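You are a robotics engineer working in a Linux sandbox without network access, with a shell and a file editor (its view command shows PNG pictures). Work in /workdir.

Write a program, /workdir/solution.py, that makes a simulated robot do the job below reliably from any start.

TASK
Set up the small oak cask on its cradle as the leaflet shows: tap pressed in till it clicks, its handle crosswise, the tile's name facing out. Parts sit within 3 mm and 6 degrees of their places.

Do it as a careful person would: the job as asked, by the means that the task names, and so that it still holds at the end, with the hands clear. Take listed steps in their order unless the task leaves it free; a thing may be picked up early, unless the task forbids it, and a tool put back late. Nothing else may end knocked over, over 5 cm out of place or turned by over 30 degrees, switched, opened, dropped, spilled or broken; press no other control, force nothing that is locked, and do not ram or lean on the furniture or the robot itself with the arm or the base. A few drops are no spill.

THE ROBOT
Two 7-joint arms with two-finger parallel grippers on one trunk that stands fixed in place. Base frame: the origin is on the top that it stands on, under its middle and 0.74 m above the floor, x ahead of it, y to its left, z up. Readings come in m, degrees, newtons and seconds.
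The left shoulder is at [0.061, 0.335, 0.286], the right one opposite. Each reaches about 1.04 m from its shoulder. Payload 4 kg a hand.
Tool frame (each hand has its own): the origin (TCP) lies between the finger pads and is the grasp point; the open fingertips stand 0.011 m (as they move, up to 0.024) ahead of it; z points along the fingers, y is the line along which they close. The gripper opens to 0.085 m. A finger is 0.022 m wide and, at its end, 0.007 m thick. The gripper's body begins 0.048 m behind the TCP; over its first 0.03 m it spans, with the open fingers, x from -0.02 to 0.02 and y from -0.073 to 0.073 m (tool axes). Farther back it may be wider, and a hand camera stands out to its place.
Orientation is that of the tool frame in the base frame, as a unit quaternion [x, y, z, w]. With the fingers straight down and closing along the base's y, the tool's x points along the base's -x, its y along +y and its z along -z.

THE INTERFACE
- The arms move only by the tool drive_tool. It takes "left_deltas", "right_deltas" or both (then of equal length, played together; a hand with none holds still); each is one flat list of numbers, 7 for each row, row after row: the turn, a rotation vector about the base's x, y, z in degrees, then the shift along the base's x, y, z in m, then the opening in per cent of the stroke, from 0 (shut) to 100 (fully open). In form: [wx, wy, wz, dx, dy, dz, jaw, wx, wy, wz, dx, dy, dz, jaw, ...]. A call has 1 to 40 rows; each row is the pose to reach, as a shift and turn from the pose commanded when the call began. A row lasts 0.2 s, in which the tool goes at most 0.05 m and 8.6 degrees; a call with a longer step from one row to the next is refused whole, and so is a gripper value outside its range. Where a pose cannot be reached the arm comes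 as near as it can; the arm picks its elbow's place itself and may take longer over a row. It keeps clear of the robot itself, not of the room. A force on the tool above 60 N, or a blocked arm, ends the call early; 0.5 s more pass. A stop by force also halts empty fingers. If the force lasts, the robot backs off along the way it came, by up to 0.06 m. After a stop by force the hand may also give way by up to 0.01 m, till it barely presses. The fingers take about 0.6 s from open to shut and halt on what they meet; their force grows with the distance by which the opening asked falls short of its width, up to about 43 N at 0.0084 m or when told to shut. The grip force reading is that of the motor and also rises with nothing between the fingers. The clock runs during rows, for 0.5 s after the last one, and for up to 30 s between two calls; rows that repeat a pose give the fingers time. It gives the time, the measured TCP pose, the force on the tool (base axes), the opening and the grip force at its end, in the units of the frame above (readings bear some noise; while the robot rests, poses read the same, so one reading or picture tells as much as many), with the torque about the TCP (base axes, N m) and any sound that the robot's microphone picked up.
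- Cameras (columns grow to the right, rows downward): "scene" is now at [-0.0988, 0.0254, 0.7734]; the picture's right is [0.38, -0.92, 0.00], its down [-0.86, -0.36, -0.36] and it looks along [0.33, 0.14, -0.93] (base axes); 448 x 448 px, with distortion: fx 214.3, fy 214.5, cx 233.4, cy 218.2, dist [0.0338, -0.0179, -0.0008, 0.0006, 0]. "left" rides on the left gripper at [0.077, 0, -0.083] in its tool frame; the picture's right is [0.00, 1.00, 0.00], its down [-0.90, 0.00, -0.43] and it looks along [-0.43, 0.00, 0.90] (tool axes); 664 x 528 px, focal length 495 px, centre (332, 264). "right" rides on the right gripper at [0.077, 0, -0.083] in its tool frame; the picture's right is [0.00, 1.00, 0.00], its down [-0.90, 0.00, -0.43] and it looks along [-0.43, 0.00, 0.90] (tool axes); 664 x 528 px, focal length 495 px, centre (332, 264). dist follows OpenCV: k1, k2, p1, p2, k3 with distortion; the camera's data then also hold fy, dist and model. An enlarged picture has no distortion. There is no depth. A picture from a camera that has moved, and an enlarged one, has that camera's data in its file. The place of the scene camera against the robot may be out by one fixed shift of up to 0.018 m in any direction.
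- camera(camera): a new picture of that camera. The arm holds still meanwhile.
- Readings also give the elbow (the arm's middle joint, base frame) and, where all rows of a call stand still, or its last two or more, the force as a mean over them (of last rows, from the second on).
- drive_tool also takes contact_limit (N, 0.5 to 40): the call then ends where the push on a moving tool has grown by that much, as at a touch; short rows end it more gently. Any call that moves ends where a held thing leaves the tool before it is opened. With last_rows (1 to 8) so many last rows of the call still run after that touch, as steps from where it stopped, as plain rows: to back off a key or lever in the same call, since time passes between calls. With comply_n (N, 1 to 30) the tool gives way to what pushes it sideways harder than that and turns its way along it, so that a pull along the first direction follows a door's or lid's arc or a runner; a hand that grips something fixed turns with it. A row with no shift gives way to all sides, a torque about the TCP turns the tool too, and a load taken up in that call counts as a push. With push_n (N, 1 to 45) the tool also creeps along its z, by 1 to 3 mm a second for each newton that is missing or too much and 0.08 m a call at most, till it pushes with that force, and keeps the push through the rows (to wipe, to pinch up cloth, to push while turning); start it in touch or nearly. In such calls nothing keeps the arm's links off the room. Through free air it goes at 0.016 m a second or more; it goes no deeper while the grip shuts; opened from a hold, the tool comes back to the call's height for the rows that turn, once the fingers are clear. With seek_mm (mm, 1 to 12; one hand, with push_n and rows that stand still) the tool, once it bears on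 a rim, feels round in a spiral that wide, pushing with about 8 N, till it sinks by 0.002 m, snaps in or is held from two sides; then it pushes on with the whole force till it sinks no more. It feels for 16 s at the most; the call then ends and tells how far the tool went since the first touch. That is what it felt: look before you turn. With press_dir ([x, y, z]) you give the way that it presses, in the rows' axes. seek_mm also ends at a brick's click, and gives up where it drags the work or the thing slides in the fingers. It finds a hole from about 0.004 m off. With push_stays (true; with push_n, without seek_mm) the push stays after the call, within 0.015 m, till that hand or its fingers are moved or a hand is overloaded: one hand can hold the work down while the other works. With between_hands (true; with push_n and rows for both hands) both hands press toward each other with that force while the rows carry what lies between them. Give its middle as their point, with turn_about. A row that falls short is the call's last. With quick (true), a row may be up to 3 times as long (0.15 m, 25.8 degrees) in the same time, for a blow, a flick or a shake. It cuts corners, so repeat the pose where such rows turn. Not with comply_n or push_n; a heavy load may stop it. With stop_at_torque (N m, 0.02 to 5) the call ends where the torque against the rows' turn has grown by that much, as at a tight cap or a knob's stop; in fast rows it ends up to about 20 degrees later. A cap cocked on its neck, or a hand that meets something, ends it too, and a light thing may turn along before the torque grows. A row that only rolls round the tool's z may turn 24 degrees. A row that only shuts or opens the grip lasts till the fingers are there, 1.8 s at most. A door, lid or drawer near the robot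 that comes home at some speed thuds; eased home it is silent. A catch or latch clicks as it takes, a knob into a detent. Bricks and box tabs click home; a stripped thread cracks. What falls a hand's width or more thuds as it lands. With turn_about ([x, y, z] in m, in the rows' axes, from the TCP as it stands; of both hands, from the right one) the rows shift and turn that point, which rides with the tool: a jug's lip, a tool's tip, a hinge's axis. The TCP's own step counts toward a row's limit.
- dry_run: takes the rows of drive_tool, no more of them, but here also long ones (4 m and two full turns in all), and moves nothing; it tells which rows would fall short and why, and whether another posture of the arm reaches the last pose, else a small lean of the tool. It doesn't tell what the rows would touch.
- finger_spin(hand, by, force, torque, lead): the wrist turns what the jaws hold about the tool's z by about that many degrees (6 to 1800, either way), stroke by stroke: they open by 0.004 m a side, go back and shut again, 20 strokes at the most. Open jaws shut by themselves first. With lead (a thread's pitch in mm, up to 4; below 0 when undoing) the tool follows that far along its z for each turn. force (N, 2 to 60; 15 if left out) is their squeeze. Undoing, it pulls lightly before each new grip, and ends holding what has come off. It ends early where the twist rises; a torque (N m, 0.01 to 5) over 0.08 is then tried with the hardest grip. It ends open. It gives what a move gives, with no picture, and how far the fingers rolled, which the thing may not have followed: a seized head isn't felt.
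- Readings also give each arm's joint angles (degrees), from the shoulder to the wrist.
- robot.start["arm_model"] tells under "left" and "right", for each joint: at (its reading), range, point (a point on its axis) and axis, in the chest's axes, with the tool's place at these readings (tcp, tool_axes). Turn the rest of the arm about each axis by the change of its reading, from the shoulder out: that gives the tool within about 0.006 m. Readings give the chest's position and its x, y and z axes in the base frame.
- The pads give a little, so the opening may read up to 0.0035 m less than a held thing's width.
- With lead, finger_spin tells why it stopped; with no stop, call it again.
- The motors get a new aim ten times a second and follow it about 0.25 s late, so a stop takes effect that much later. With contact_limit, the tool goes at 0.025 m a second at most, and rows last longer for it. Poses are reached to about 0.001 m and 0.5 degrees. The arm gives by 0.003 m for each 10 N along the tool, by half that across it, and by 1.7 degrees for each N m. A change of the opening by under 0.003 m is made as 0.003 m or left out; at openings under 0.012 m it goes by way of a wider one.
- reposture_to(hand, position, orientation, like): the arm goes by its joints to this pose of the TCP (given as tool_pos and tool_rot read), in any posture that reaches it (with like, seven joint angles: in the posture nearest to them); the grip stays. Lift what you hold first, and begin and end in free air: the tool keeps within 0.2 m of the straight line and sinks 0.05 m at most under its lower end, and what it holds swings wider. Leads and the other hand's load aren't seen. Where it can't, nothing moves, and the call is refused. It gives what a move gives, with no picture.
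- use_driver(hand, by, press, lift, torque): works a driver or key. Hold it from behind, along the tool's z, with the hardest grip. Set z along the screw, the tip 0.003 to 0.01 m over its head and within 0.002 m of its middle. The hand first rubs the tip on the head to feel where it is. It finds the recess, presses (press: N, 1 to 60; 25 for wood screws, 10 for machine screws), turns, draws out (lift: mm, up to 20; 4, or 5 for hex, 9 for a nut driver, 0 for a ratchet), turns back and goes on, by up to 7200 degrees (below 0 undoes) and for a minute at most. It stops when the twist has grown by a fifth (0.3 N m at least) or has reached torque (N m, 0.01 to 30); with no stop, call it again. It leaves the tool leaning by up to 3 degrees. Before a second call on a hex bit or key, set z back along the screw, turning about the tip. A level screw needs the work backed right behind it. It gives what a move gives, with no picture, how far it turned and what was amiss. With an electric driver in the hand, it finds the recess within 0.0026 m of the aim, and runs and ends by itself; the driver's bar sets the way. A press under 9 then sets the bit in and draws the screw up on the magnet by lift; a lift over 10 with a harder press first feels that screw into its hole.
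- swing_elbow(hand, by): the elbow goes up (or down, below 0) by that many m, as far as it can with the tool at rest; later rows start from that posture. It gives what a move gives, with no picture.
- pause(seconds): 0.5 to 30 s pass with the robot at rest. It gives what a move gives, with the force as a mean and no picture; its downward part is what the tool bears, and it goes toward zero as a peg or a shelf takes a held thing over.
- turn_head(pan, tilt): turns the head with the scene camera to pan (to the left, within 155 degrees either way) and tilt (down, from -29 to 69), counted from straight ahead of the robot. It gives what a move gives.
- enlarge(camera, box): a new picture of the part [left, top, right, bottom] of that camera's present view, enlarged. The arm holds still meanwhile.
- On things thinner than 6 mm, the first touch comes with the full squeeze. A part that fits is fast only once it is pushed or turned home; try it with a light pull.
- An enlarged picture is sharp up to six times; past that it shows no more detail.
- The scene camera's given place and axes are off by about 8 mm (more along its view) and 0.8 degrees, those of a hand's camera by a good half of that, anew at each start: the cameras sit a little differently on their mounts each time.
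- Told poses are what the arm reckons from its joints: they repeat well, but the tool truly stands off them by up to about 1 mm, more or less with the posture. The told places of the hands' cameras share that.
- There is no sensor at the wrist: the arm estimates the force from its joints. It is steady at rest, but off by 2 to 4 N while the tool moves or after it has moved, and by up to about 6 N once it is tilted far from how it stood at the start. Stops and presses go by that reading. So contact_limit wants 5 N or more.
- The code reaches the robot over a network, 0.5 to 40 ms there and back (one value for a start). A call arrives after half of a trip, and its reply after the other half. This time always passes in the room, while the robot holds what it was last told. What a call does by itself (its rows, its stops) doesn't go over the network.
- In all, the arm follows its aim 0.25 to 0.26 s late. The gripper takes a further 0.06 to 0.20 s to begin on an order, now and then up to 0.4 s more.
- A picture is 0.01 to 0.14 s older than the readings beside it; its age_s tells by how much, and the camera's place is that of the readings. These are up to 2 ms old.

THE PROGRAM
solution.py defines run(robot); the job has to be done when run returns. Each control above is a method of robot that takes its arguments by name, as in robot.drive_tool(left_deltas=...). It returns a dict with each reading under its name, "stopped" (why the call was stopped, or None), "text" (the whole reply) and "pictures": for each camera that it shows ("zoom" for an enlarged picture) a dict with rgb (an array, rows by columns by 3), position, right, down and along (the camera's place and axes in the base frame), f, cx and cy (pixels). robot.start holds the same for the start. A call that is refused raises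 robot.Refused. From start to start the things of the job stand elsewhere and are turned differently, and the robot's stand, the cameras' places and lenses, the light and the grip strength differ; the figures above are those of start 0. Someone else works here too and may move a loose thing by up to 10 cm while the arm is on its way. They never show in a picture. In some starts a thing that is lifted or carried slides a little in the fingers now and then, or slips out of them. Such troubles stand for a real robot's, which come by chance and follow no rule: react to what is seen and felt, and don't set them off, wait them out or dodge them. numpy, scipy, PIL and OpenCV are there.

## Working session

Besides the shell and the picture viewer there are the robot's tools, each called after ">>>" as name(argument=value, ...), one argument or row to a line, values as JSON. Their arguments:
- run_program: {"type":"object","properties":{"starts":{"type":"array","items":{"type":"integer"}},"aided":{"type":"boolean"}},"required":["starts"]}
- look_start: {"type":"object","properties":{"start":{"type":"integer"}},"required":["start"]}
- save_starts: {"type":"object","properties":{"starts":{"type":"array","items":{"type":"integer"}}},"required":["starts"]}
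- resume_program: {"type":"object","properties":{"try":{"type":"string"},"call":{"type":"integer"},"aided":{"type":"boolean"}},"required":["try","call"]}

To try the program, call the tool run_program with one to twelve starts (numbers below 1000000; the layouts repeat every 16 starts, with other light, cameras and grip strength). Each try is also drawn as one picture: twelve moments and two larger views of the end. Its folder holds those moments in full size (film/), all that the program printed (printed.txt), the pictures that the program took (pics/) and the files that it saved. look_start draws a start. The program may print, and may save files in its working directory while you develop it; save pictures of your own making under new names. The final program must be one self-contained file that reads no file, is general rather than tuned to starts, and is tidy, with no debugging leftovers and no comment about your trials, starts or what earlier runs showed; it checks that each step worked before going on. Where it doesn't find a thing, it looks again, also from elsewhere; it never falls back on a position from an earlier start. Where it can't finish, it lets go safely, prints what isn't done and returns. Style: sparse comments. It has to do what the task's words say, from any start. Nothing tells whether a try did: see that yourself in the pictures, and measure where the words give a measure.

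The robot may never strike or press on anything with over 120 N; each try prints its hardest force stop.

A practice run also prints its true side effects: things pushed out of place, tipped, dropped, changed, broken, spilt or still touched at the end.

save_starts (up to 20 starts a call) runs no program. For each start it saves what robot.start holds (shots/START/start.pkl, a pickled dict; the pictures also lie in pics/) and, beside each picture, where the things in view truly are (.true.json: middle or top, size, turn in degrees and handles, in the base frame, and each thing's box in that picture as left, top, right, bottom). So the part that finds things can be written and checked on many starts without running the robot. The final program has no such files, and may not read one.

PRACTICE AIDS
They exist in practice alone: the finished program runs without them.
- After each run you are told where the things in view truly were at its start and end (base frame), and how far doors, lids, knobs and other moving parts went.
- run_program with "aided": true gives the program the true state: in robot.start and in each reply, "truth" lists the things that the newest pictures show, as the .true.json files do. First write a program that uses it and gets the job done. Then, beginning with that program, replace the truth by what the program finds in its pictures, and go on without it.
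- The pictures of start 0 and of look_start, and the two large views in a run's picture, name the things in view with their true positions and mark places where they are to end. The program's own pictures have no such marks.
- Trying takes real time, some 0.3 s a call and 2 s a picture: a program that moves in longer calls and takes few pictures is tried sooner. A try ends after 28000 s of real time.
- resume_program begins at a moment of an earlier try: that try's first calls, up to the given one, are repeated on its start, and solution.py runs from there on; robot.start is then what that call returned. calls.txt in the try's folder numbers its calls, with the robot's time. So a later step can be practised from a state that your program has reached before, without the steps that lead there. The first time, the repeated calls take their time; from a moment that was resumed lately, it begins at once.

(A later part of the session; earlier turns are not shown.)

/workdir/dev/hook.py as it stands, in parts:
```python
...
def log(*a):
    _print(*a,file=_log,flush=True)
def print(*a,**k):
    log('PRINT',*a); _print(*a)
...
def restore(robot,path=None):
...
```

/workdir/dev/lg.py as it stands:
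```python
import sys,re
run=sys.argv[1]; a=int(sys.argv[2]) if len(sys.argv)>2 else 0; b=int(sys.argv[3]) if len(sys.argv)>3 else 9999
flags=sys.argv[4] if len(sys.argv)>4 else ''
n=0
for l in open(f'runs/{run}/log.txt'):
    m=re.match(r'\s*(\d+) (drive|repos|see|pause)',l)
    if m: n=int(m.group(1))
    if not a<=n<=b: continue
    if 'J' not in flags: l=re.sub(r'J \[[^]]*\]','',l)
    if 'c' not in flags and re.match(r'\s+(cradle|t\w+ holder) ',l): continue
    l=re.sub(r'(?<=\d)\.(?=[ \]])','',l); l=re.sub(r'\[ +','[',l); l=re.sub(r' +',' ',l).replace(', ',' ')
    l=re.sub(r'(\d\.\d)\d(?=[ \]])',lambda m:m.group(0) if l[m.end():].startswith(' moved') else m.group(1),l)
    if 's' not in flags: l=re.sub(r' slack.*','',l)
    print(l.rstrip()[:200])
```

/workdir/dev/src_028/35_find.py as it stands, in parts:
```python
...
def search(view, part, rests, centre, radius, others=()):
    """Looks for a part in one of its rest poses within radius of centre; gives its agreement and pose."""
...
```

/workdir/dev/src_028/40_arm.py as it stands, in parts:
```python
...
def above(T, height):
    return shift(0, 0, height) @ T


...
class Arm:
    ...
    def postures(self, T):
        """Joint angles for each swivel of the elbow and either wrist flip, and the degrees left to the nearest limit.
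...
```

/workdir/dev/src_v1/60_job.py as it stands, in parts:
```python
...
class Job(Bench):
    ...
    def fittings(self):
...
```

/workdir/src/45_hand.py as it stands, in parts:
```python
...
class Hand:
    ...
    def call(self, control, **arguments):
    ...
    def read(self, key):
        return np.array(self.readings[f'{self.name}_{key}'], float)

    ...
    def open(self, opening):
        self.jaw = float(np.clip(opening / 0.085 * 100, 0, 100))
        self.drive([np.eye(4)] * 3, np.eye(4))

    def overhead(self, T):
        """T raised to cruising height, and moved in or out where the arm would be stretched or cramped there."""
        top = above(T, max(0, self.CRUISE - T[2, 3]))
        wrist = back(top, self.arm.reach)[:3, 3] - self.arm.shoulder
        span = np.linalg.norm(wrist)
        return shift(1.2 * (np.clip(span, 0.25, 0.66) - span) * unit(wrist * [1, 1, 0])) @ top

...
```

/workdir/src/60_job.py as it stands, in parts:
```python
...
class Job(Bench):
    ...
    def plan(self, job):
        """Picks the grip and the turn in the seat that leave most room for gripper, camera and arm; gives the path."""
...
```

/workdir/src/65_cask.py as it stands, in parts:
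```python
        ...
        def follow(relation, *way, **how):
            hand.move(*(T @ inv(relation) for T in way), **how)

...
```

View /workdir/dev/m.png

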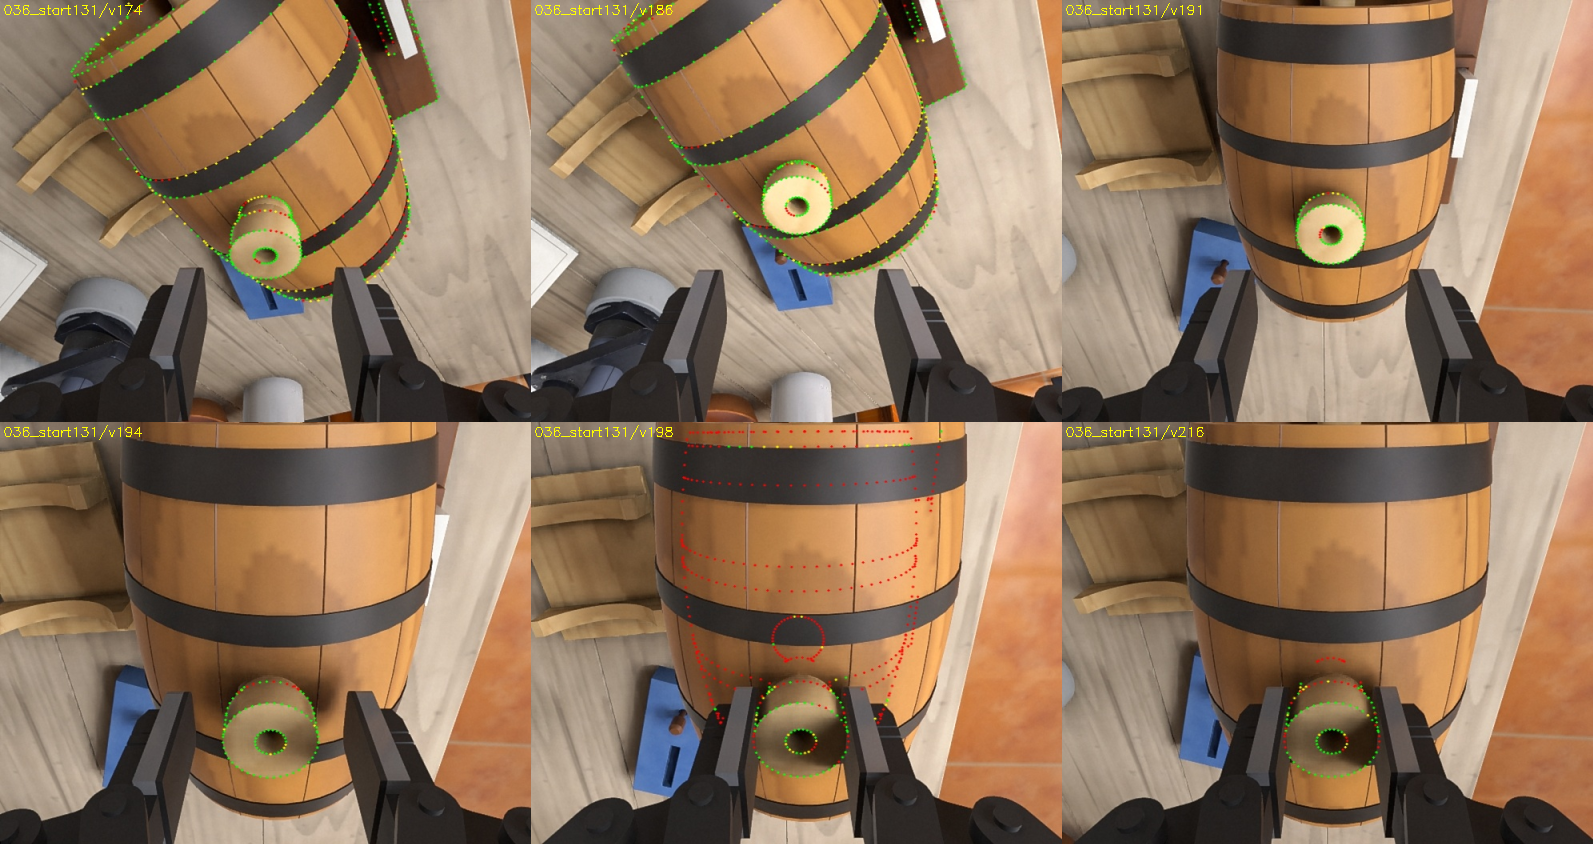

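```bash
cd /workdir && python3 dev/lg.py 036_start135 116 150 J | cut -c1-230; grep -n "REFUSED" runs/036_start135/log.txt | cut -c1-400
```

```text
 116 drive l [234.8 349.2 123.4] F [1.0 -0.7 2.8] [1.4 -2.1 45.0] w 0.0 g 46.3 J [-62 31 -11 134 154 -54 -17]
 117 drive l [234.7 349.1 123.6] F [0.8 -0.6 3.0] [1.4 -1.8 44.9] w 43.6 g 0.0 J [-62 31 -11 134 154 -54 -17]
118 see l
 cask 0.71 moved [-0.2 0.2 -0.1 -0.6 -0.3 0.0] seat [-0.1 -0.6 0.0 -0.0 -0.1 0.0]
 tap 0.80 moved [0.0 -0.1 -1.5 0.2 -1.0 -0.1] seat [0.0 0.0 -0.0 -0.1 -0.3 -0.2]
== fit_part handle 118
== take handle 118
== plan handle 118
 plan: side 37.0 -0.0 lean 15.0 roll 0.0
 119 drive l [233.6 349.1 289.3] F [-0.2 -1.8 0.0] [1.4 -1.5 44.9] w 43.6 g 0.1 J [-62 7 -9 121 156 -90 -29]
REFUSED reposture_to left it found no way there; nothing moved
 120 drive l [214.9 476 290.3] F [1.1 -0.9 0.2] [1.2 -1.4 44.6] w 43.6 g 0.1 J [-147 -14 -88 110 172 -85 -155]
 121 drive l [213.7 477.1 110.8] F [1.0 -1.7 1.2] [1.2 -1.4 44.6] w 43.6 g 0.0 J [-174 -39 -105 130 145 -59 -124]
122 see l
 handle 1.00 moved [-0.5 -1.0 -0.0 0.1 0.5 -1.0] seat [0.1 0.1 -0.0 0.1 0.5 0.8 ]
 123 drive l [210.9 474.1 96.1] F [0.5 0.1 0.6] [1.2 -1.4 44.5] w 15.7 g 0.1 J [-175 -42 -105 132 141 -58 -118]
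 124 drive l [203.7 468.7 62.7] F [1.1 -0.6 2.2] [1.2 -1.4 44.5] w 15.7 g 0.0 J [-175 -54 -100 135 129 -62 -104]
125 see l
 handle 0.96 moved [0.3 -0.7 -0.3 0 -0.6 -0.2] seat [0.9 -0.4 -0.3 0.1 -0.1 0.5]
 126 drive l [203.8 468.7 62.8] F [1.1 -0.6 1.9] [1.2 -1.3 44.5] w 10.1 g 58.0 J [-175 -53 -100 135 129 -62 -104]
 127 drive l [203.9 468.6 87.7] F [1.7 -1.8 0.8] [1.1 -1.3 44.6] w 10.1 g 57.7 J [-173 -51 -96 134 134 -64 -107]
== hold_down 127
== set_in handle 127
 128 drive l [238.3 283.4 186.6] F [0.9 -1.1 0.8] [0.4 -2.6 45.4] w 10.1 g 58.2 J [-107 -39 -79 128 149 -79 -132] the left forearm leant on something up to 20 N
129 see l
 cask 0.89 moved [1.5 1.7 -0.2 0.2 0.5 -0.0] seat [0.2 -0.6 -0.2 0.2 0.3 -0.4]
 tap 0.82 moved [-2.2 1.0 0.1 -0.1 0.3 0.2] seat [-0.3 -0.2 -0.1 0.3 -0.2 0.0]
 handle 0.88 moved [-0.7 0.1 -0.5 -0.0 0.8 -0.5] inhand [8.3 -0.1 52.2]
 130 drive l [240 285.7 164.1] F [1.4 -0.5 1.8] [0.8 -1.7 46.3] w 10.1 g 57.9 J [-110 -38 -85 130 148 -73 -134] the left forearm leant on something up to 11 N
131 see l
 cask 0.74 moved [0.0 0.4 0.0 0.1 0.0 -0.0] seat [0.4 -0.5 -0.1 0.3 0.4 -0.3]
 tap 0.81 moved [-0.4 0.1 0.3 -0.1 0.4 -0.0] seat [-0.3 -0.2 -0.0 0.1 0.0 0 ]
 handle 0.83 moved [0.3 0.0 0.0 0.0 -0.0 -0.0] inhand [8.3 -0.1 52.2]
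 132 drive l [241.2 283.2 163.1] F [1.0 -1.4 1.2] [0.7 0.1 18.0] w 10.1 g 57.6 J [-110 -38 -85 130 147 -73 -134] STOP stopped in row 5 (right hand): the force on the tool passed its limit at 70 N (the
 133 drive l [240.3 285.8 175.2] F [2.6 -1.6 0.3] [0.5 -1.4 1.2] w 10.1 g 57.5 J [-108 -38 -82 129 149 -75 -136] STOP stopped in row 4 (right hand): the held thing left the tool; the commanded pose is
!! TROUBLE in set_in the left hand was stopped on its way
!! TROUBLE in fit_part the left hand was stopped on its way
PRINT Trying again: the left hand was stopped on its way.
== recover 133
 134 drive l [240.1 285.5 291.3] F [0.3 0.4 0.1] [0.5 -1.3 0.7] w 10.1 g 57.3 J [-96 -33 -65 114 159 -94 -142] hardest press of base trunk or arm so far: 46 N | stops so far: 1 the hardest at 70 N
REFUSED reposture_to left it found no way there; nothing moved
 135 drive l [351 609.9 299.3] F [1.9 -1.9 0.8] [0.4 -1.2 0.8] w 10.1 g 57.8 J [-176 -42 -86 90 139 -93 -119] left hand out of reach approached as far as the arm can: row 12 (row 12: joint 1 at its en
!! TROUBLE in recover the left hand was stopped on its way
PRINT Gave up since the left hand was stopped on its way. Not done: the handle centring the cask the bung the vent peg the last check.
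 136 drive r [234.1 131.1 188.6] F [1.8 -2.0 0.9] [0.6 -0.9 1.1] w 62.8 g 0.2 J [68 25 2 99 -6 46 -153] hardest press of base trunk or arm so far: 46 N | stops so far: 1 the hardest at 70 N
 137 drive r [233.7 131.6 290.1] F [1.8 -1.7 1.2] [1.0 -0.8 -1.8] w 62.8 g 0.0 J [69 19 2 88 -5 64 -155] hardest press of base trunk or arm so far: 46 N | stops so far: 1 the hardest at 70 N
 138 repos r [399.7 -249.9 300 ] F [2.1 -1.9 0.9] [0.3 -0.6 0.7] w 62.8 g 0.0 J [14 7 1 101 0 72 17] hardest press of base trunk or arm so far: 46 N | stops so far: 1 the hardest at 70 N
== put_back handle 138
REFUSED reposture_to left it found no way there; nothing moved
 139 drive l [204.7 468.1 290 ] F [1.2 0.2 0.9] [0.3 -0.5 0.7] w 10.1 g 57.6 J [-154 -40 -65 112 158 -95 -119] hardest press of base trunk or arm so far: 46 N | stops so far: 1 the hardest at 70 N
 140 drive l [205.8 469 102.4] F [0.6 -0.8 0.8] [0.3 -0.6 0.7] w 10.1 g 57.6 J [-170 -52 -91 133 135 -68 -107] hardest press of base trunk or arm so far: 46 N | stops so far: 1 the hardest at 70 N
141 see l
 handle 0.85 moved [-0.0 -1.5 -1.7 -0.0 0.0 0.0] inhand [8.2 -0.1 52.2]
 142 drive l [204.5 467.9 63.9] F [1.8 -0.1 0.1] [0.3 -0.6 0.8] w 10.1 g 57.8 J [-174 -56 -97 135 128 -65 -103] hardest press of base trunk or arm so far: 46 N | stops so far: 1 the hardest at 70 N
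 143 drive l [204.5 467.9 64 ] F [1.8 0.0 0.1] [0.3 -0.7 0.7] w 13.7 g 0.2 J [-174 -56 -97 135 128 -65 -103] hardest press of base trunk or arm so far: 46 N | stops so far: 1 the hardest at 70 N
 144 drive l [212.7 473.7 103.1] F [1.9 -1.5 0.0] [0.2 -0.6 0.8] w 13.7 g 0.1 J [-170 -53 -91 131 135 -70 -108] hardest press of base trunk or arm so far: 46 N | stops so far: 1 the hardest at 70 N
 145 drive l [211.9 473.6 291.9] F [0.8 -0.8 1.7] [0.2 -0.5 0.8] w 13.7 g 0.0 J [-155 -40 -67 111 157 -95 -120] hardest press of base trunk or arm so far: 46 N | stops so far: 1 the hardest at 70 N
 146 repos l [360.4 640.6 300.1] F [1.8 0.7 0.4] [0.2 -0.7 0.6] w 13.7 g 0.1 J [-44 18 3 87 -1 76 17] hardest press of base trunk or arm so far: 46 N | stops so far: 1 the hardest at 70 N
189:REFUSED reposture_to left it found no way there; nothing moved
223:REFUSED reposture_to left it found no way there; nothing moved
231:REFUSED reposture_to left it found no way there; nothing moved
```

```bash
cd /workdir && grep -c REFUSED runs/0[23]*/log.txt | grep -v ':0' ; grep -h -B1 -A1 REFUSED runs/0[23]*/log.txt | cut -c1-200 | sed 's/F \[.*\] w/w/' | head -70; grep -l "leant" runs/0[23]*/log.txt
```

```text
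runs/022_start49/log.txt:1
runs/022_start55/log.txt:1
runs/028_start64/log.txt:3
runs/036_start135/log.txt:3
  108 drive r [ 400.4 -249.8  300.1] w 63.2 g 0.1 J [ 10   7  -3 101   0  72  16]  
REFUSED reposture_to right it found no way there; nothing moved
  109 drive r [335.7 120.7 289. ] w 63.2 g 0.5 J [  57   24    4   81  -10   66 -138]  
--
  113 drive l [235.1 351.7 290. ] w 44.5 g 0.0 J [-64   7 -11 121 156 -90 -29]  
REFUSED reposture_to left it found no way there; nothing moved
  114 drive l [212.7 476.9 289.3] w 44.5 g 0.2 J [-146  -13  -88  110  173  -84 -156]  
--
== fit_part cup 64
REFUSED reposture_to right it found no way there; nothing moved
  65 drive r [241.6 225.1 289.2] w 53.6 g 43.7 J [ 70  57  -4  20   0 117 -13]  right hand out of reach, approached as far as the arm can: row 17 (row 17: joint 6 
--
== fit_part cup 66
REFUSED reposture_to right it found no way there; nothing moved
  67 drive r [240.4 232.2 290.5] w 53.6 g 43.6 J [ 68  58 -15  18   9 117 -15]  right hand out of reach, approached as far as the arm can: row 17 (row 17: joint 6 a
--
== fit_part cup 68
REFUSED reposture_to right it found no way there; nothing moved
  69 drive r [241.  232.8 291.3] w 53.6 g 43.3 J [ 68  58 -16  18  10 117 -15]  right hand out of reach, approached as far as the arm can: row 17 (row 17: joint 6 a
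--
  119 drive l [233.6 349.1 289.3] w 43.6 g 0.1 J [-62   7  -9 121 156 -90 -29]  
REFUSED reposture_to left it found no way there; nothing moved
  120 drive l [214.9 476.  290.3] w 43.6 g 0.1 J [-147  -14  -88  110  172  -85 -155]  
--
  134 drive l [240.1 285.5 291.3] w 10.1 g 57.3 J [ -96  -33  -65  114  159  -94 -142]  hardest press of base, trunk or arm so far: 46 N | stops so far: 1, the harde
REFUSED reposture_to left it found no way there; nothing moved
  135 drive l [351.  609.9 299.3] w 10.1 g 57.8 J [-176  -42  -86   90  139  -93 -119]  left hand out of reach, approached as far as the arm can: row 12 (row 12: jo
--
== put_back handle 138
REFUSED reposture_to left it found no way there; nothing moved
  139 drive l [204.7 468.1 290. ] w 10.1 g 57.6 J [-154  -40  -65  112  158  -95 -119]  hardest press of base, trunk or arm so far: 46 N | stops so far: 1, the harde
runs/022_start55/log.txt
runs/023_start41/log.txt
runs/036_start135/log.txt
```

```bash
cd /workdir && cat dev/t15.py dev/t20.py dev/lib.py | head -120; tail -5 runs/036_start135/calls.txt | cut -c1-300; grep -n reposture runs/036_start135/calls.txt | cut -c1-330
```

```text
exec(open('dev/lib.py').read())
def mkjob(i):
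    class R: pass
    r=R(); r.start=pickle.load(open(f'shots/{i}/start.pkl','rb')); T={}
    for f in glob.glob(f'shots/{i}/pics/*.true.json'):
        for t in json.load(open(f))['things']: T[t['name']]=t
    if i==11: T['tile holder']=dict(centre=[.133,-.044,0],yaw=96)
    j=Job(r)
    for n in ('cradle','cask','cup','tile_holder','tap_holder'): getattr(j,n).T=truthpose(n,T[NAMES[n]])
    return j
def raw(j,T,w,p):
    P,W=hull(w); P=carry(T,P); return '%.0f/%.0f'%tuple(j.clearance(P[m],(p,))*1e3 for m in (W>1,W==1))
def put(j,p):
    f=j.fittings[p]; p.expect(f.support,f.seat,SEATED)
if __name__=='__main__':
  for i in map(int,sys.argv[1:]):
    j=mkjob(i); out=[]
    for p in (j.tile,j.cup,j.cask,j.tap,j.handle,j.bung,j.peg):
        try:
            if p is j.cask:
                h,path=j.plan_cask(); out.append(f'cask {round(angle(h[:3,2],EY))} room {j.room_along(path[:3],0.024)*1e3:.0f} {j.room_along(path[2:4],0.024)*1e3:.0f} w {j.right.arm.follow(path)[1]:.0f}')
            else:
                f=j.fittings[p]; r=j.plan(f); h=f.grip.hold
                out.append(f"{p.name[-4:]} {yaw_of(r[1]):.0f}>{yaw_of(r[5]):.0f} L{angle(h[:3,2],-EZ):.0f} R{np.degrees(np.arcsin(h[2,1])):.0f} {raw(j,r[1],f.grip.opening,p)} {raw(j,r[5],f.grip.opening,p)} w{f.hand.arm.follow(r)[1]:.0f}".replace(' R0','').replace(' R-0','').replace(' L0',''))
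        except Trouble as e: out.append('!!'+str(e))
        if p is j.cask: p.expect(j.cradle,SADDLE,SEATED)
        else: put(j,p)
    print(i,' | '.join(out))
exec(open('dev/lib.py').read())
import re
Rot=Rotation
exec(open('dev/kin.py').read())
st=pickle.load(open('shots/0/start.pkl','rb')); K={h[0]:Kin(st,h) for h in ('left','right')}
def seg(P): return np.vstack([np.linspace(P[a],P[b],8) for a,b in ((1,3),(3,5),(5,7))])
pole=np.linspace([-0.02,0,0.1],[-0.1,0.025,0.8],15)
for f in sorted(glob.glob(f'runs/{sys.argv[1]}/log.txt')):
    now={}; ey={'l':9,'r':-9}; dmin=(9,0); pm={'l':9,'r':9}
    for l in open(f):
        m=re.match(r'\s+(\d+) (drive|repos) ([lr]) .* J \[([^]]*)\]',l)
        if not m: continue
        h=m.group(3); t,R,P,A=K[h].fk(np.array(m.group(4).split(),float)); P=np.vstack([P,t-0.1*R[:,2]]); now[h]=seg(P)
        ey[h]=min(ey[h],P[3,1]) if h=='l' else max(ey[h],P[3,1])
        pm[h]=min(pm[h],np.linalg.norm(now[h][:,None]-pole,axis=2).min())
        if len(now)==2: dmin=min(dmin,(np.linalg.norm(now['l'][:,None]-now['r'],axis=2).min(),int(m.group(1))))
    n=int(f.split('start')[1].split('/')[0])
    print(n,n%16,'elbow y l %.2f r %.2f'%(ey['l'],ey['r']),'arms %.3f at %d'%dmin,'pole %.2f %.2f'%(pm['l'],pm['r']))
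import pickle,glob,json,os,sys,time
exec(''.join(open(f).read() for f in sorted(glob.glob('src/*.py'))))
np.set_printoptions(precision=2,suppress=True,linewidth=200)
NAMES=dict(cradle='cask cradle',cask='small oak cask',tap='wooden tap',handle='tap handle',bung='cask bung',peg='vent peg',tile='name tile',cup='drip cup',tap_holder='tap holder',tile_holder='tile holder')
def truthpose(name,t):
    x,y,z=t['centre']; yaw=t['yaw']
    if name=='cradle': return flat(x,y,yaw-90)@shift(-0.0203,-0.0325,0)
    if name=='cask': return flat(x,y,yaw-180,z)
    if name=='tap': return flat(x,y,yaw+90,0.0365)@shift(-0.0285,0,0)
    if name.endswith('holder'): return flat(x,y,yaw)
    return flat(x,y,yaw,t['foot_top_z'][0])
SH=dict(cradle=cradle_shape(),cask=cask_shape(),tap=tap_shape(),handle=handle_shape(),bung=bung_shape(),peg=peg_shape(),tile=tile_shape(),cup=cup_shape(),tap_holder=holder_shape(210),tile_holder=holder_shape(150))
def load(run):
    out=[]
    for f in sorted(glob.glob(f'runs/{run}/p[0-9]*.pkl')):
        p=pickle.load(open(f,'rb'))
        if p['rgb'].ndim<3: p['rgb']=cv2.imdecode(p['rgb'],cv2.IMREAD_UNCHANGED)
        out.append(p)
    return out
def draw(view,bodies,sc=1):
    im=cv2.resize(view.rgb,None,fx=sc,fy=sc,interpolation=cv2.INTER_CUBIC)[...,::-1].copy()
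    for b in bodies:
        P,uv,n=view.outline(b,[o for o in bodies])
        if len(uv)==0: continue
        off,cl=view.edges_near(uv,n,3)
        for q,o,c in zip(uv,off,cl):
            col=(0,255,0) if abs(o)<0.7 and c>0.1 else (0,255,255) if abs(o)<1.3 and c>.1 else (0,0,255)
            cv2.circle(im,tuple(np.round(((q+0.5)*sc-0.5)*16).astype(int)),16,col,-1,cv2.LINE_AA,4)
    return im
def sheet(ims,cols,out='dev/m.png'):
    H=max(i.shape[0] for i in ims);W=max(i.shape[1] for i in ims); rows=(len(ims)+cols-1)//cols
    g=np.zeros((rows*H,cols*W,3),np.uint8)
    for k,i in enumerate(ims):
        r,c=divmod(k,cols); g[r*H:r*H+i.shape[0],c*W:c*W+i.shape[1]]=i
    cv2.imwrite(out,g)
def vec(T):
    v=untwist(T); return np.r_[v[:3]*1e3,np.degrees(v[3:])]
def reload(run,n,state='before'):
    """Job, view and wanted parts as they were at picture n of a run."""
    p=pickle.load(open(f'runs/{run}/p{n:03d}.pkl','rb')); s=pickle.load(open(f'runs/{run}/s{n:03d}.pkl','rb'))
    p['rgb']=cv2.imdecode(p['rgb'],cv2.IMREAD_UNCHANGED)
    class R: pass
    r=R(); r.start=pickle.load(open('shots/0/start.pkl','rb')); j=Job(r); by={q.name:q for q in (*j.parts,j.left,j.right)}
    for h in (j.left,j.right):
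        T,h.bias=s['told'][h.name]
        j.readings[h.name+'_tool_pos']=T[:3,3]; j.readings[h.name+'_tool_rot']=Rotation.from_matrix(T[:3,:3]).as_quat()
    h=by[p['hand']]; j.readings[h.name+'_grip_width']=p['width']; h.mount.T=s['mount']
    for q in j.parts:
        if q.name not in s[state]: continue
        d=s[state][q.name]
        for k in('T','prior','sigma'): setattr(q,k,d[k])
        q.parent=d['parent'] and by[d['parent']]
    v=View(p,h)
    if state=='after': v.slack.T=s['slack']
    return j,v,[by[w] for w in s['wanted']]
def shots(pattern):
    for f in sorted(glob.glob(f'runs/{pattern}/s[0-9]*.pkl')):
        s=pickle.load(open(f,'rb'))
        if 'before' in s: yield f.split('/')[1],int(f[-7:-4]),s
142 302.0 s drive_tool
143 303.6 s drive_tool
144 305.5 s drive_tool
145 307.8 s drive_tool
146 319.9 s reposture_to
1:1 11.2 s reposture_to
3:3 14.3 s reposture_to
5:5 22.1 s reposture_to
9:9 28.6 s reposture_to
10:10 34.5 s reposture_to
12:12 44.8 s reposture_to
14:14 47.2 s reposture_to
16:16 50.4 s reposture_to
20:20 58.4 s reposture_to
39:39 89.7 s reposture_to
58:58 126.1 s reposture_to
59:59 129.7 s reposture_to
77:77 175.2 s reposture_to
87:87 201.5 s reposture_to
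138:138 293.9 s reposture_to
146:146 319.9 s reposture_to
```

```bash
cd /workdir && cat dev/e14.py dev/build.py; cat > dev/e20.py <<'EOF'

def run(robot):
    j=restore(robot,'/workdir/runs/036_start135/c118.pkl')
    h=j.left; job=j.fittings[j.handle]
    path=j.plan(job); over=h.overhead(path[0])
    here,q0=h.place,h.read('joint angles')
    def rep(T,like,tag):
        t=j.readings['time']
        try:
            kw={} if like is None else dict(like=list(map(float,like)))
            h.call('reposture_to',hand='left',position=T[:3,3].tolist(),orientation=Rotation.from_matrix(T[:3,:3]).as_quat().tolist(),**kw)
            print(tag,'ok',None if like is None else np.round(like),h.read('joint angles').round(),round(j.readings['time']-t,1)); return True
        except robot.Refused as e:
            print(tag,'refused',None if like is None else np.round(like),e); return False
    q,m=h.arm.postures(over); best=h.arm.follow([over,*path])
    print('best',best)
    print(np.c_[q,m][[5,7,9,11,13,24,26,28,30,32]].round())
    def home(): return rep(j.home[h],h.arm.follow([j.home[h]])[0],'home')
    for dz in (0,0.08,0.16):
        T=above(over,dz)
        if rep(T,h.arm.follow([T,*path])[0],f'dz{dz}'):
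            if not rep(here,q0,'back'): home(); rep(here,q0,'back')
    if home():
        rep(over,best[0],'from home')
        home(); rep(here,q0,'back')
    for i in (5,9,13):
        if rep(over,q[i],f'cand{i}'):
            if not rep(here,q0,'back'): home(); rep(here,q0,'back')
EOF
python3 dev/build.py dev/hook.py dev/e20.py
```

```text
def run(robot):
    j=restore(robot)
    try:
        j.insist(j.seat_cask); j.inspect(j.cask)
    except Trouble as e: print(e); j.left.look()
import sys,glob
parts=sorted(glob.glob('src/*.py'))+sys.argv[1:]
open('solution.py','w').write(''.join(open(f).read() for f in parts))
compile(open('solution.py').read(),'solution.py','exec')
```

>>> resume_program(
  try="036_start135",
  call=119,
)

```text
start 135: the program ran to its end; ended at 327 s after 15 calls; force stops 0; side effects: wc cask is still touched; picture: runs/037_start135/film.png
truly, at the start (base frame, m): cask cradle middle [0.256, 0.202, 0.042], turned 90.0 degrees; name tile middle [0.167, -0.083, 0.034], turned 88.0 degrees; drip cup middle [0.304, -0.044, 0.015], turned 69.0 degrees; small oak cask middle [0.053, 0.16, 0.074], turned -159.0 degrees; tap handle middle [0.198, 0.466, 0.032], turned 127.0 degrees; cask bung middle [0.165, 0.51, 0.031], turned 127.0 degrees; vent peg middle [0.169, -0.008, 0.033], turned 88.0 degrees; wooden tap middle [0.248, 0.4, 0.028], turned -143.0 degrees; tile holder middle [0.168, -0.053, 0.012], turned 88.0 degrees; tap holder middle [0.21, 0.45, 0.012], turned 127.0 degrees; cask chock middle [0.053, 0.16, 0.02], turned 111.0 degrees
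truly, at the end (base frame, m): cask cradle middle [0.256, 0.203, 0.042], turned 90.0 degrees; name tile middle [0.324, 0.171, 0.034], turned 90.0 degrees; drip cup middle [0.235, 0.287, 0.027], turned 70.0 degrees; small oak cask middle [0.235, 0.17, 0.118], turned -180.0 degrees; tap handle middle [0.2, 0.465, 0.032], turned 126.0 degrees; cask bung middle [0.168, 0.51, 0.031], turned 126.0 degrees; wooden tap middle [0.235, 0.258, 0.084], turned -180.0 degrees; cask chock middle [0.054, 0.158, 0.02], turned 110.0 degrees; tap holder middle [0.211, 0.449, 0.012], turned 125.0 degrees
best (array([-41.75,   0.16,   0.  , 111.82,   1.18,  82.98,   4.18]), np.float64(13.984932535718867))
[[-117.   27. -104.  112.   19.   90.  -32.   27.]
 [-124.   14.  -97.  112.   11.   85.  -14.   32.]
 [ -42.    0.    0.  112.    1.   83.    4.   34.]
 [  40.   14.   97.  112.   -8.   84.   23.   33.]
 [  33.   27.  104.  112.  -17.   88.   41.   29.]
 [-117.   27. -104.  112. -161.  -90.  148.   14.]
 [-124.   14.  -97.  112. -169.  -85.  166.    6.]
 [ -42.    0.    0.  112. -179.  -83. -176.   -4.]
 [  40.   14.   97.  112.  172.  -84. -157.    3.]
 [  33.   27.  104.  112.  163.  -88. -139.   12.]]
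dz0 refused [-42.   0.   0. 112.   1.  83.   4.] it found no way there; nothing moved
dz0.08 ok [-42.  -3.   0.  99.   1.  98.   4.] [-39.  -3.   3. 100.   2.  98.   5.] 10.4
back refused [-62.   7.  -9. 121. 156. -90. -29.] it found no way there; nothing moved
home ok [-46.  18.   0.  87.   0.  76.  16.] [-45.  18.   1.  86.  -0.  76.  16.] 1.9
back ok [-62.   7.  -9. 121. 156. -90. -29.] [-58.   6.  -5. 122. 156. -90. -29.] 9.9
dz0.16 ok [-42.  -3.   0.  85.   1. 113.   5.] [-21. -56.  28. 138.  72. -21.  34.] 6.6
back ok [-62.   7.  -9. 121. 156. -90. -29.] [-59.   6.  -7. 122. 156. -90. -29.] 4.9
home ok [-46.  18.   0.  87.   0.  76.  16.] [-46.  17.   0.  87.  -0.  76.  16.] 9.4
from home ok [-42.   0.   0. 112.   1.  83.   4.] [-42.   0.   0. 112.   1.  83.   4.] 1.8
home ok [-46.  18.   0.  87.   0.  76.  16.] [-44.  18.   3.  86.  -1.  76.  17.] 1.8
back ok [-62.   7.  -9. 121. 156. -90. -29.] [-58.   6.  -5. 122. 156. -90. -29.] 9.6
cand5 ok [-117.   27. -104.  112.   19.   90.  -32.] [-114.   27.  -98.  110.   20.   89.  -29.] 10.5
back ok [-62.   7.  -9. 121. 156. -90. -29.] [-59.   6.  -7. 122. 156. -90. -29.] 10.4
cand9 refused [-42.   0.   0. 112.   1.  83.   4.] it found no way there; nothing moved
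cand13 refused [ 33.  27. 104. 112. -17.  88.  41.] it found no way there; nothing moved
```

```bash
cd /workdir && cat > dev/t33.py <<'EOF'
import re,glob,sys,numpy as np
part=sys.argv[2]
def arr(s): return np.array(s.replace(',',' ').split(),float)
for f in sorted(glob.glob(f'runs/{sys.argv[1]}/log.txt')):
    L=open(f).read().split('\n')
    idx=[i for i,l in enumerate(L) if l.startswith(f'== press_home {part}')]
    if not idx: continue
    i=idx[0]
    plan=[l for k,l in enumerate(L[:i]) if l.startswith('   plan:')][-1].split()
    pre=[l for l in L[:i] if l.startswith(f'      {part} ')][-1]
    post=[(k,l) for k,l in enumerate(L) if k>i and l.startswith(f'      {part} ')]
    if not post: continue
    s=lambda l: arr(re.search(r'seat \[([^]]*)\]',l).group(1)) if 'seat' in l else None
    D=[l for l in L[i:post[0][0]] if ' drive ' in l]
    P=np.array([arr(re.search(r'\[([^]]*)\]',l).group(1)) for l in D])
    n=int(f.split('start')[1].split('/')[0])
    np.set_printoptions(precision=1,suppress=True,linewidth=200)
    print(f[5:8],n,n%16,'side',plan[3],'L',plan[5],'pre',s(pre),'post',s(post[0][1]),'last',s(post[-1][1])[3:] if s(post[-1][1]) is not None else '','drift',P[2:-2][np.argmax(np.linalg.norm((P[2:-2]-P[2])[:,:2],axis=1))][:2]-P[2][:2])
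EOF
python3 dev/t33.py '0[23]*' bung | tail -42
```

```text
020 32 0 side 60.0 L 15.0 pre [-1.   0.9  1.3  0.4  0.2 -0. ] post [-0.7  0.7  0.1  1.9  3.6 -0. ] last [1.3 2.4 0. ] drift [-3.  3.]
020 35 3 side 60.0 L 15.0 pre [-1.1  0.3  3.5 -0.3  0.3 -0. ] post [-1.1  0.8  0.7  1.7  4.5 -0. ] last [0.5 2.5 0. ] drift [-1.4  2.5]
020 36 4 side 120.0 L 0.0 pre [-1.4 -0.2  3.   0.4  0.5 -0. ] post [-1.1 -0.5 -0.6 -0.1  0.3 -0. ] last [-0.9  0.6 -0. ] drift [-1.9  2.9]
020 37 5 side 60.0 L 15.0 pre [-0.9  0.9  2.8  0.4  0.5 -0. ] post [-0.9  0.9  0.1  2.9  3.6 -0. ] last [ 0.7  1.6 -0. ] drift [-1.2  2.5]
020 38 6 side 60.0 L 0.0 pre [-0.9 -0.4  4.  -0.3  0.5  0. ] post [-0.5 -1.1 -0.1 -0.2  0.5  0. ] last [-0.6 -0.9  0. ] drift [-2.6  2. ]
022 42 10 side 30.0 L 15.0 pre [-0.1  1.1  3.1  0.6  0.2 -0. ] post [-0.3  1.3 -0.3  2.2  2.  -0. ] last [ 0.6  0.8 -0. ] drift [-1.1  2.1]
022 43 11 side 120.0 L 0.0 pre [-1.4 -0.6  3.5  0.7  0.7 -0. ] post [-1.  -0.6 -0.5  0.1  0.  -0. ] last [-0.3  0.6 -0. ] drift [-3.   1.3]
022 44 12 side 60.0 L 0.0 pre [-1.3 -0.4  3.1 -0.2  1.1 -0. ] post [-0.5 -0.3 -0.6 -0.3 -0.   0. ] last [-0.6 -0.1 -0. ] drift [-1.9  2.2]
022 45 13 side 90.0 L 0.0 pre [-1.6 -0.5  4.7  1.1  0.6 -0. ] post [-0.7 -0.7 -0.7  0.1 -0.2  0. ] last [-0.8 -0.3 -0. ] drift [-0.5  1.4]
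022 48 0 side 60.0 L 15.0 pre [-0.9  1.1  3.   0.3  0.7  0. ] post [-0.4  0.7  0.   3.3  2.2 -0. ] last [ 0.9  1.6 -0. ] drift [-1.6  2.4]
022 50 2 side 120.0 L 0.0 pre [-1.5 -0.7  3.7  0.4  0.7  0. ] post [-1.  -0.6 -0.7 -0.1 -0.5  0. ] last [-1.  -0.1  0. ] drift [-2.9 -0.7]
028 46 14 side 60.0 L 15.0 pre [-0.8  0.7  3.  -0.3  0.7  0. ] post [-0.4  1.   0.3  3.   2.8 -0. ] last [ 1.6  2.2 -0. ] drift [-0.9  2.3]
028 58 10 side 30.0 L 15.0 pre [-0.2  0.9 -0.6 -0.  -0.3 -0. ] post [-0.5  0.7 -0.6 -0.1 -0.  -0. ] last [-1.1  0.2  0. ] drift [0. 3.]
028 59 11 side 120.0 L 0.0 pre [-1.6 -0.7  3.  -0.3  0.7 -0. ] post [-1.  -0.7 -0.6 -0.1 -0.4  0. ] last [ 0.  0. -0.] drift [-2.6  1. ]
028 60 12 side 60.0 L 0.0 pre [-0.9 -0.3  2.2 -0.1  0.3 -0. ] post [-0.9 -0.2 -0.7 -0.2 -0.2  0. ] last [-1.1 -0.3 -0. ] drift [-2.1  1.3]
028 61 13 side 90.0 L 0.0 pre [-1.5 -0.6  5.3  0.2 -0.6 -0. ] post [-1.2 -0.2  1.1 -0.8  0.1  0. ] last [0. 0. 0.] drift [-2.6  2.4]
028 62 14 side 60.0 L 15.0 pre [-0.6  0.9  1.3  0.1  0.1 -0. ] post [-0.7  0.8 -0.3  0.8  1.5 -0. ] last [-0.1  1.3 -0. ] drift [-1.6  2.5]
028 63 15 side 60.0 L 0.0 pre [-0.9 -0.3 -0.3 -0.1  0.2  0. ] post [-0.7 -0.8 -0.5 -0.1  0.2  0. ] last [ 0.3  0.6 -0. ] drift [-1.9  1.8]
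028 65 1 side 120.0 L 0.0 pre [-1.5 -0.5  3.9  0.5  0.5  0. ] post [-1.1 -0.6 -0.2 -0.3  0.2  0. ] last [-1.4  1.1  0. ] drift [-2.6  1.5]
028 71 7 side 60.0 L 15.0 pre [-0.7  0.8  3.1 -0.1  0.6 -0. ] post [ 0.1  0.4 -0.8 -0.4  0.2 -0. ] last [-0.6  0.5  0. ] drift [-3.   3.6]
028 72 8 side 30.0 L 15.0 pre [-0.3  1.2  3.8  0.6 -0.  -0. ] post [-0.3  1.1  0.2  3.5  1.1 -0. ] last [2.  1.7 0. ] drift [-1.1  2.3]
036 128 0 side 60.0 L 15.0 pre [-0.7  0.9  2.4  0.6  0.4  0. ] post [-0.5  1.   0.1  2.9  4.  -0. ] last [1.6 2.1 0. ] drift [-1.1  2.7]
036 129 1 side 120.0 L 0.0 pre [-1.5 -0.5  3.6  0.3  1.3  0. ] post [-0.9 -0.8 -0.3  0.1  0.6 -0. ] last [-0.5  0.2  0. ] drift [-1.3  2.6]
036 130 2 side 120.0 L 0.0 pre [-1.3 -0.4  4.  -0.6  1.4  0. ] post [-0.8 -0.7 -0.3  0.3  0.4 -0. ] last [-0.1  0.1 -0. ] drift [-0.7  2.4]
036 131 3 side 60.0 L 15.0 pre [-0.9  0.5  2.9  0.3  0.3  0. ] post [-1.   0.9  0.8  2.6  5.5 -0. ] last  drift [0.7 2.4]
036 132 4 side 120.0 L 0.0 pre [-1.5 -0.6  3.4  0.8  0.6  0. ] post [-1.  -0.8 -0.7  0.2 -0.2  0. ] last [-0.1  0.6 -0. ] drift [-1.9  1.4]
036 133 5 side 60.0 L 15.0 pre [-0.7  0.8  3.   0.2  0.8 -0. ] post [-0.5  1.1  0.1  2.4  3.8 -0. ] last [ 1.5  2.  -0. ] drift [-1.7  2.4]
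036 134 6 side 60.0 L 0.0 pre [-0.7 -0.2  1.6 -0.1  0.6 -0. ] post [-0.7 -0.4 -1.1 -0.8 -0.1  0. ] last [-0.9  0.2 -0. ] drift [-3.1  2. ]
036 136 8 side 30.0 L 15.0 pre [-0.3  0.8  3.7  0.3  0.3 -0. ] post [-0.5  0.9  0.3  1.9  0.2 -0. ] last [0.3 0.1 0. ] drift [-2.5  0.1]
036 137 9 side -90.0 L 0.0 pre [-0.  -0.4  3.1 -0.5 -0.7  0. ] post [-0.5 -0.3 -1.1  0.1  0.   0. ] last [-0.6  0.2 -0. ] drift [-1.5  2.3]
036 138 10 side 30.0 L 15.0 pre [-0.3  1.2  3.2  0.5  0.1 -0. ] post [-0.4  1.  -0.1  2.   2.6 -0. ] last [0.8 1.9 0. ] drift [-4.4  3.7]
036 139 11 side 120.0 L 0.0 pre [-1.1 -0.7  3.7  0.6  0.5  0. ] post [-1.1 -0.7 -0.4  0.2  0.3 -0. ] last [-0.1  0.4 -0. ] drift [-1.7 -0.3]
```

```bash
cd /workdir && python3 dev/t33.py '03[4-6]*' handle | tail -16;  python3 dev/t33.py '03[4-6]*' 'vent peg' | tail -14; python3 dev/t33.py '03[4-6]*' 'tap' | tail -14
```

```text
036 128 0 side -0.0 L 15.0 pre [-1.1 -0.5  0.5 -0.9 -0.2 -0.6] post [-1.1 -0.4  0.2  0.1 -0.2 -0.6] last [ 0.7 -0.8 -3.4] drift [-2.4  1.1]
036 129 1 side 90.0 L 0.0 pre [-0.2 -0.3  0.6 -0.4 -0.1  0.5] post [-0.4 -0.1  0.5 -0.6  0.6  0.3] last [ 0.1 -1.1 -0.4] drift [-1.4  0.5]
036 130 2 side 90.0 L 0.0 pre [-0.9  0.1  1.3 -0.1 -0.4 -0.1] post [-0.8 -0.3  1.4 -0.9 -0.1 -0.1] last [ 0.8 -1.1  1.8] drift [-3.6  1. ]
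036 131 3 side 90.0 L 15.0 pre [ 0.1 -0.1  0.7  0.   0.5 -0.5] post [-0.5 -0.4  1.  -0.8 -0.4  0. ] last [-0.8 -0.4  0. ] drift [-1.9 -0.2]
036 132 4 side 90.0 L 0.0 pre [-0.6 -0.1  0.9  0.2 -0.4 -0.3] post [-0.5 -0.2  1.  -0.3 -0.5 -0.2] last [ 0.6 -0.6 -1.2] drift [-1.7  0.3]
036 133 5 side -91.0 L 30.0 pre [-0.1  0.4  0.2 -1.4 -0.5  0.1] post [-0.4  0.6 -0.1 -1.6 -0.5 -0.3] last [-0.1 -0.4 -1.1] drift [-2.2 -0.3]
036 134 6 side 90.0 L 10.0 pre [-0.5 -0.4  1.2 -0.3 -0.7 -0.5] post [-0.8 -0.3  1.  -0.1 -0.4 -0.4] last [ 0.8 -0.7 -1.2] drift [-0.7  3.2]
036 136 8 side 90.0 L 10.0 pre [ 0.3  0.1  1.3 -0.2  0.4  0.1] post [ 0.4  0.2  1.5 -0.1  0.2  0.2] last [-1.1  0.8 -1. ] drift [-2.2  0.5]
036 137 9 side 90.0 L 0.0 pre [ 0.1 -0.   0.6 -0.2  0.5  0.4] post [ 0.1  0.1  0.7 -0.4  0.7  0.4] last [ 0.6 -0.4 -0.6] drift [ 0.8 -0.3]
036 138 10 side 90.0 L 30.0 pre [ 0.1 -0.4  0.6 -0.2  0.7 -0.5] post [ 0.4 -0.1  0.8  0.1  0.5 -0.6] last [ 0.9 -0.9 -1.6] drift [-1.9  0.4]
036 139 11 side 91.0 L 30.0 pre [ 0.3 -0.1  0.8 -1.1  0.9  0.2] post [-0.4  0.1  0.8 -0.7  0.8  0.4] last [-1.8 -0.8  0.2] drift [1.1 1.9]
036 128 0 side -59.0 L 0.0 pre [ 0.6 -0.1  0.3  0.1  1.1 -0. ] post [ 0.7 -0.1 -0.1  0.1  1.3 -0. ] last [0.1 1.2 0. ] drift [ 0.2 -1.1]
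036 129 1 side 60.0 L 0.0 pre [ 0.2  0.   0.1 -0.8 -0.2  0. ] post [-0.5  0.   1.3 -0.9 -0.9  0. ] last [-0.1 -0.5  0. ] drift [-0.4 -1.2]
036 130 2 side 0.0 L 0.0 pre [-0.1 -0.2  0.4 -0.5  0.3  0. ] post [ 0.2 -0.3  0.2 -0.3  0.4 -0. ] last [ 0.2  0.2 -0. ] drift [1.1 1. ]
036 132 4 side 90.0 L 0.0 pre [-0.1 -0.3 -0.3 -0.6 -0.4 -0. ] post [-0.3 -0.3  0.6 -0.5 -0.7  0. ] last [ 0.1  0.  -0. ] drift [0.8 2.2]
036 133 5 side 90.0 L 0.0 pre [ 0.6 -0.2  0.3 -0.3  1.9 -0. ] post [ 0.7 -0.   0.  -0.   2.1 -0. ] last [0.1 1.3 0. ] drift [-0.6 -0.6]
036 134 6 side 120.0 L 0.0 pre [ 0.5  0.1 -0.1 -0.2  0.2  0. ] post [ 0.3  0.1 -0.2 -0.1  0.4 -0. ] last [ 0.1  0.3 -0. ] drift [1. 1.]
036 136 8 side 91.0 L 15.0 pre [ 0.6  0.2  0.6  0.6  0.5 -0. ] post [0.4 0.2 0.8 0.5 1.2 0. ] last [0.5 0.5 0. ] drift [0.1 0.8]
036 137 9 side -0.0 L 0.0 pre [-0.1 -0.3  0.3 -0.4  0.3 -0. ] post [ 0.1 -0.2  0.6 -0.3  0.8 -0. ] last [-0.1  0.3  0. ] drift [ 1.5 -1.3]
036 138 10 side -1.0 L 15.0 pre [-0.  -0.5  0.3  0.1  1.   0. ] post [-0.3 -0.7  0.8  0.8  2.4 -0. ] last [0.4 1.  0. ] drift [1.9 0.6]
036 139 11 side 120.0 L 0.0 pre [-0.1 -0.   0.4  0.  -0.1  0. ] post [-0.  -0.2 -0.9 -0.2  0.4 -0. ] last [ 0.1  0.6 -0. ] drift [0.5 0.8]
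036 128 0 side 95.0 L 25.0 pre [-1.7 -0.1 -1.   0.8 -1.1  0.1] post [ 0.4  0.1  0.1  0.5  0.6 -0.3] last [ 1.9 -0.1 -0.1] drift [-4.5 -1.2]
036 129 1 side 90.0 L 20.0 pre [-1.8  0.3 -1.1 -0.6 -1.1 -0.4] post [ 0.2  0.3  0.1 -0.1  0.6 -0.1] last [ 0.8 -0.5  0.5] drift [-3.  -1.2]
036 130 2 side 90.0 L 20.0 pre [-2.2  0.1 -0.2  0.6 -1.2 -0.1] post [ 0.4  0.1  0.5  0.1  0.  -0.1] last [ 2.2 -0.6  1.4] drift [ 0.2 -3.2]
036 131 3 side -90.0 L 30.0 pre [-1.8 -0.1 -2.9 -2.2 -2.2  0. ] post [-0.3  0.2  0.1 -0.5  0.  -0.2] last  drift [-5. -2.]
036 132 4 side -90.0 L 30.0 pre [-1.5  0.5 -3.2 -1.1 -1.6 -0.7] post [-0.3  0.1 -0.  -0.4 -0.1 -0.1] last [ 1.9 -0.3  0.7] drift [-4.9 -1.6]
036 133 5 side -90.0 L 35.0 pre [-1.5 -0.  -3.1  0.1 -0.9 -0.1] post [-0.2 -0.2 -0.   0.6 -0.2 -0.1] last [ 2.  -0.3  0.5] drift [-4.5 -2.2]
036 134 6 side 90.0 L 15.0 pre [-1.2  0.3 -1.6 -0.8 -1.3 -0.4] post [ 0.3 -0.2  0.5  0.1  0.5 -0.2] last [ 1.  -0.4  0.6] drift [-1.5 -2.1]
036 135 7 side -90.0 L 45.0 pre [-1.8 -0.1 -0.8  0.1 -0.2  0.3] post [ 0.   0.1 -0.1 -0.1 -0.4 -0.2] last [0.2 0.1 0. ] drift [-1.7 -2.3]
036 136 8 side 94.0 L 21.0 pre [-1.6  0.7 -1.3 -2.2 -1.5 -0.9] post [ 0.2  0.4  0.1 -1.5  0.7 -0.2] last [-0.2 -0.1  0.5] drift [-0.7 -2.3]
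036 137 9 side 90.0 L 15.0 pre [-1.1 -0.1 -2.1 -0.1 -1.5  0.3] post [ 0.4  0.1  0.2 -0.2  0.5 -0. ] last [ 1.3 -0.5  0.8] drift [ 0.4 -2.5]
036 138 10 side -90.0 L 40.0 pre [-1.   0.2 -3.2 -2.4 -1.2 -0. ] post [ 0.4  0.3  0.1 -0.7  1.1 -0.3] last [ 1.1 -0.6  0.9] drift [-4.5 -2. ]
036 139 11 side -90.0 L 30.0 pre [-1.6  0.  -3.2 -0.8 -1.9 -0. ] post [ 0.3 -0.3  0.2  0.5 -0.7  0.3] last [ 2.2 -0.2  0.5] drift [-4.1 -4.2]
```

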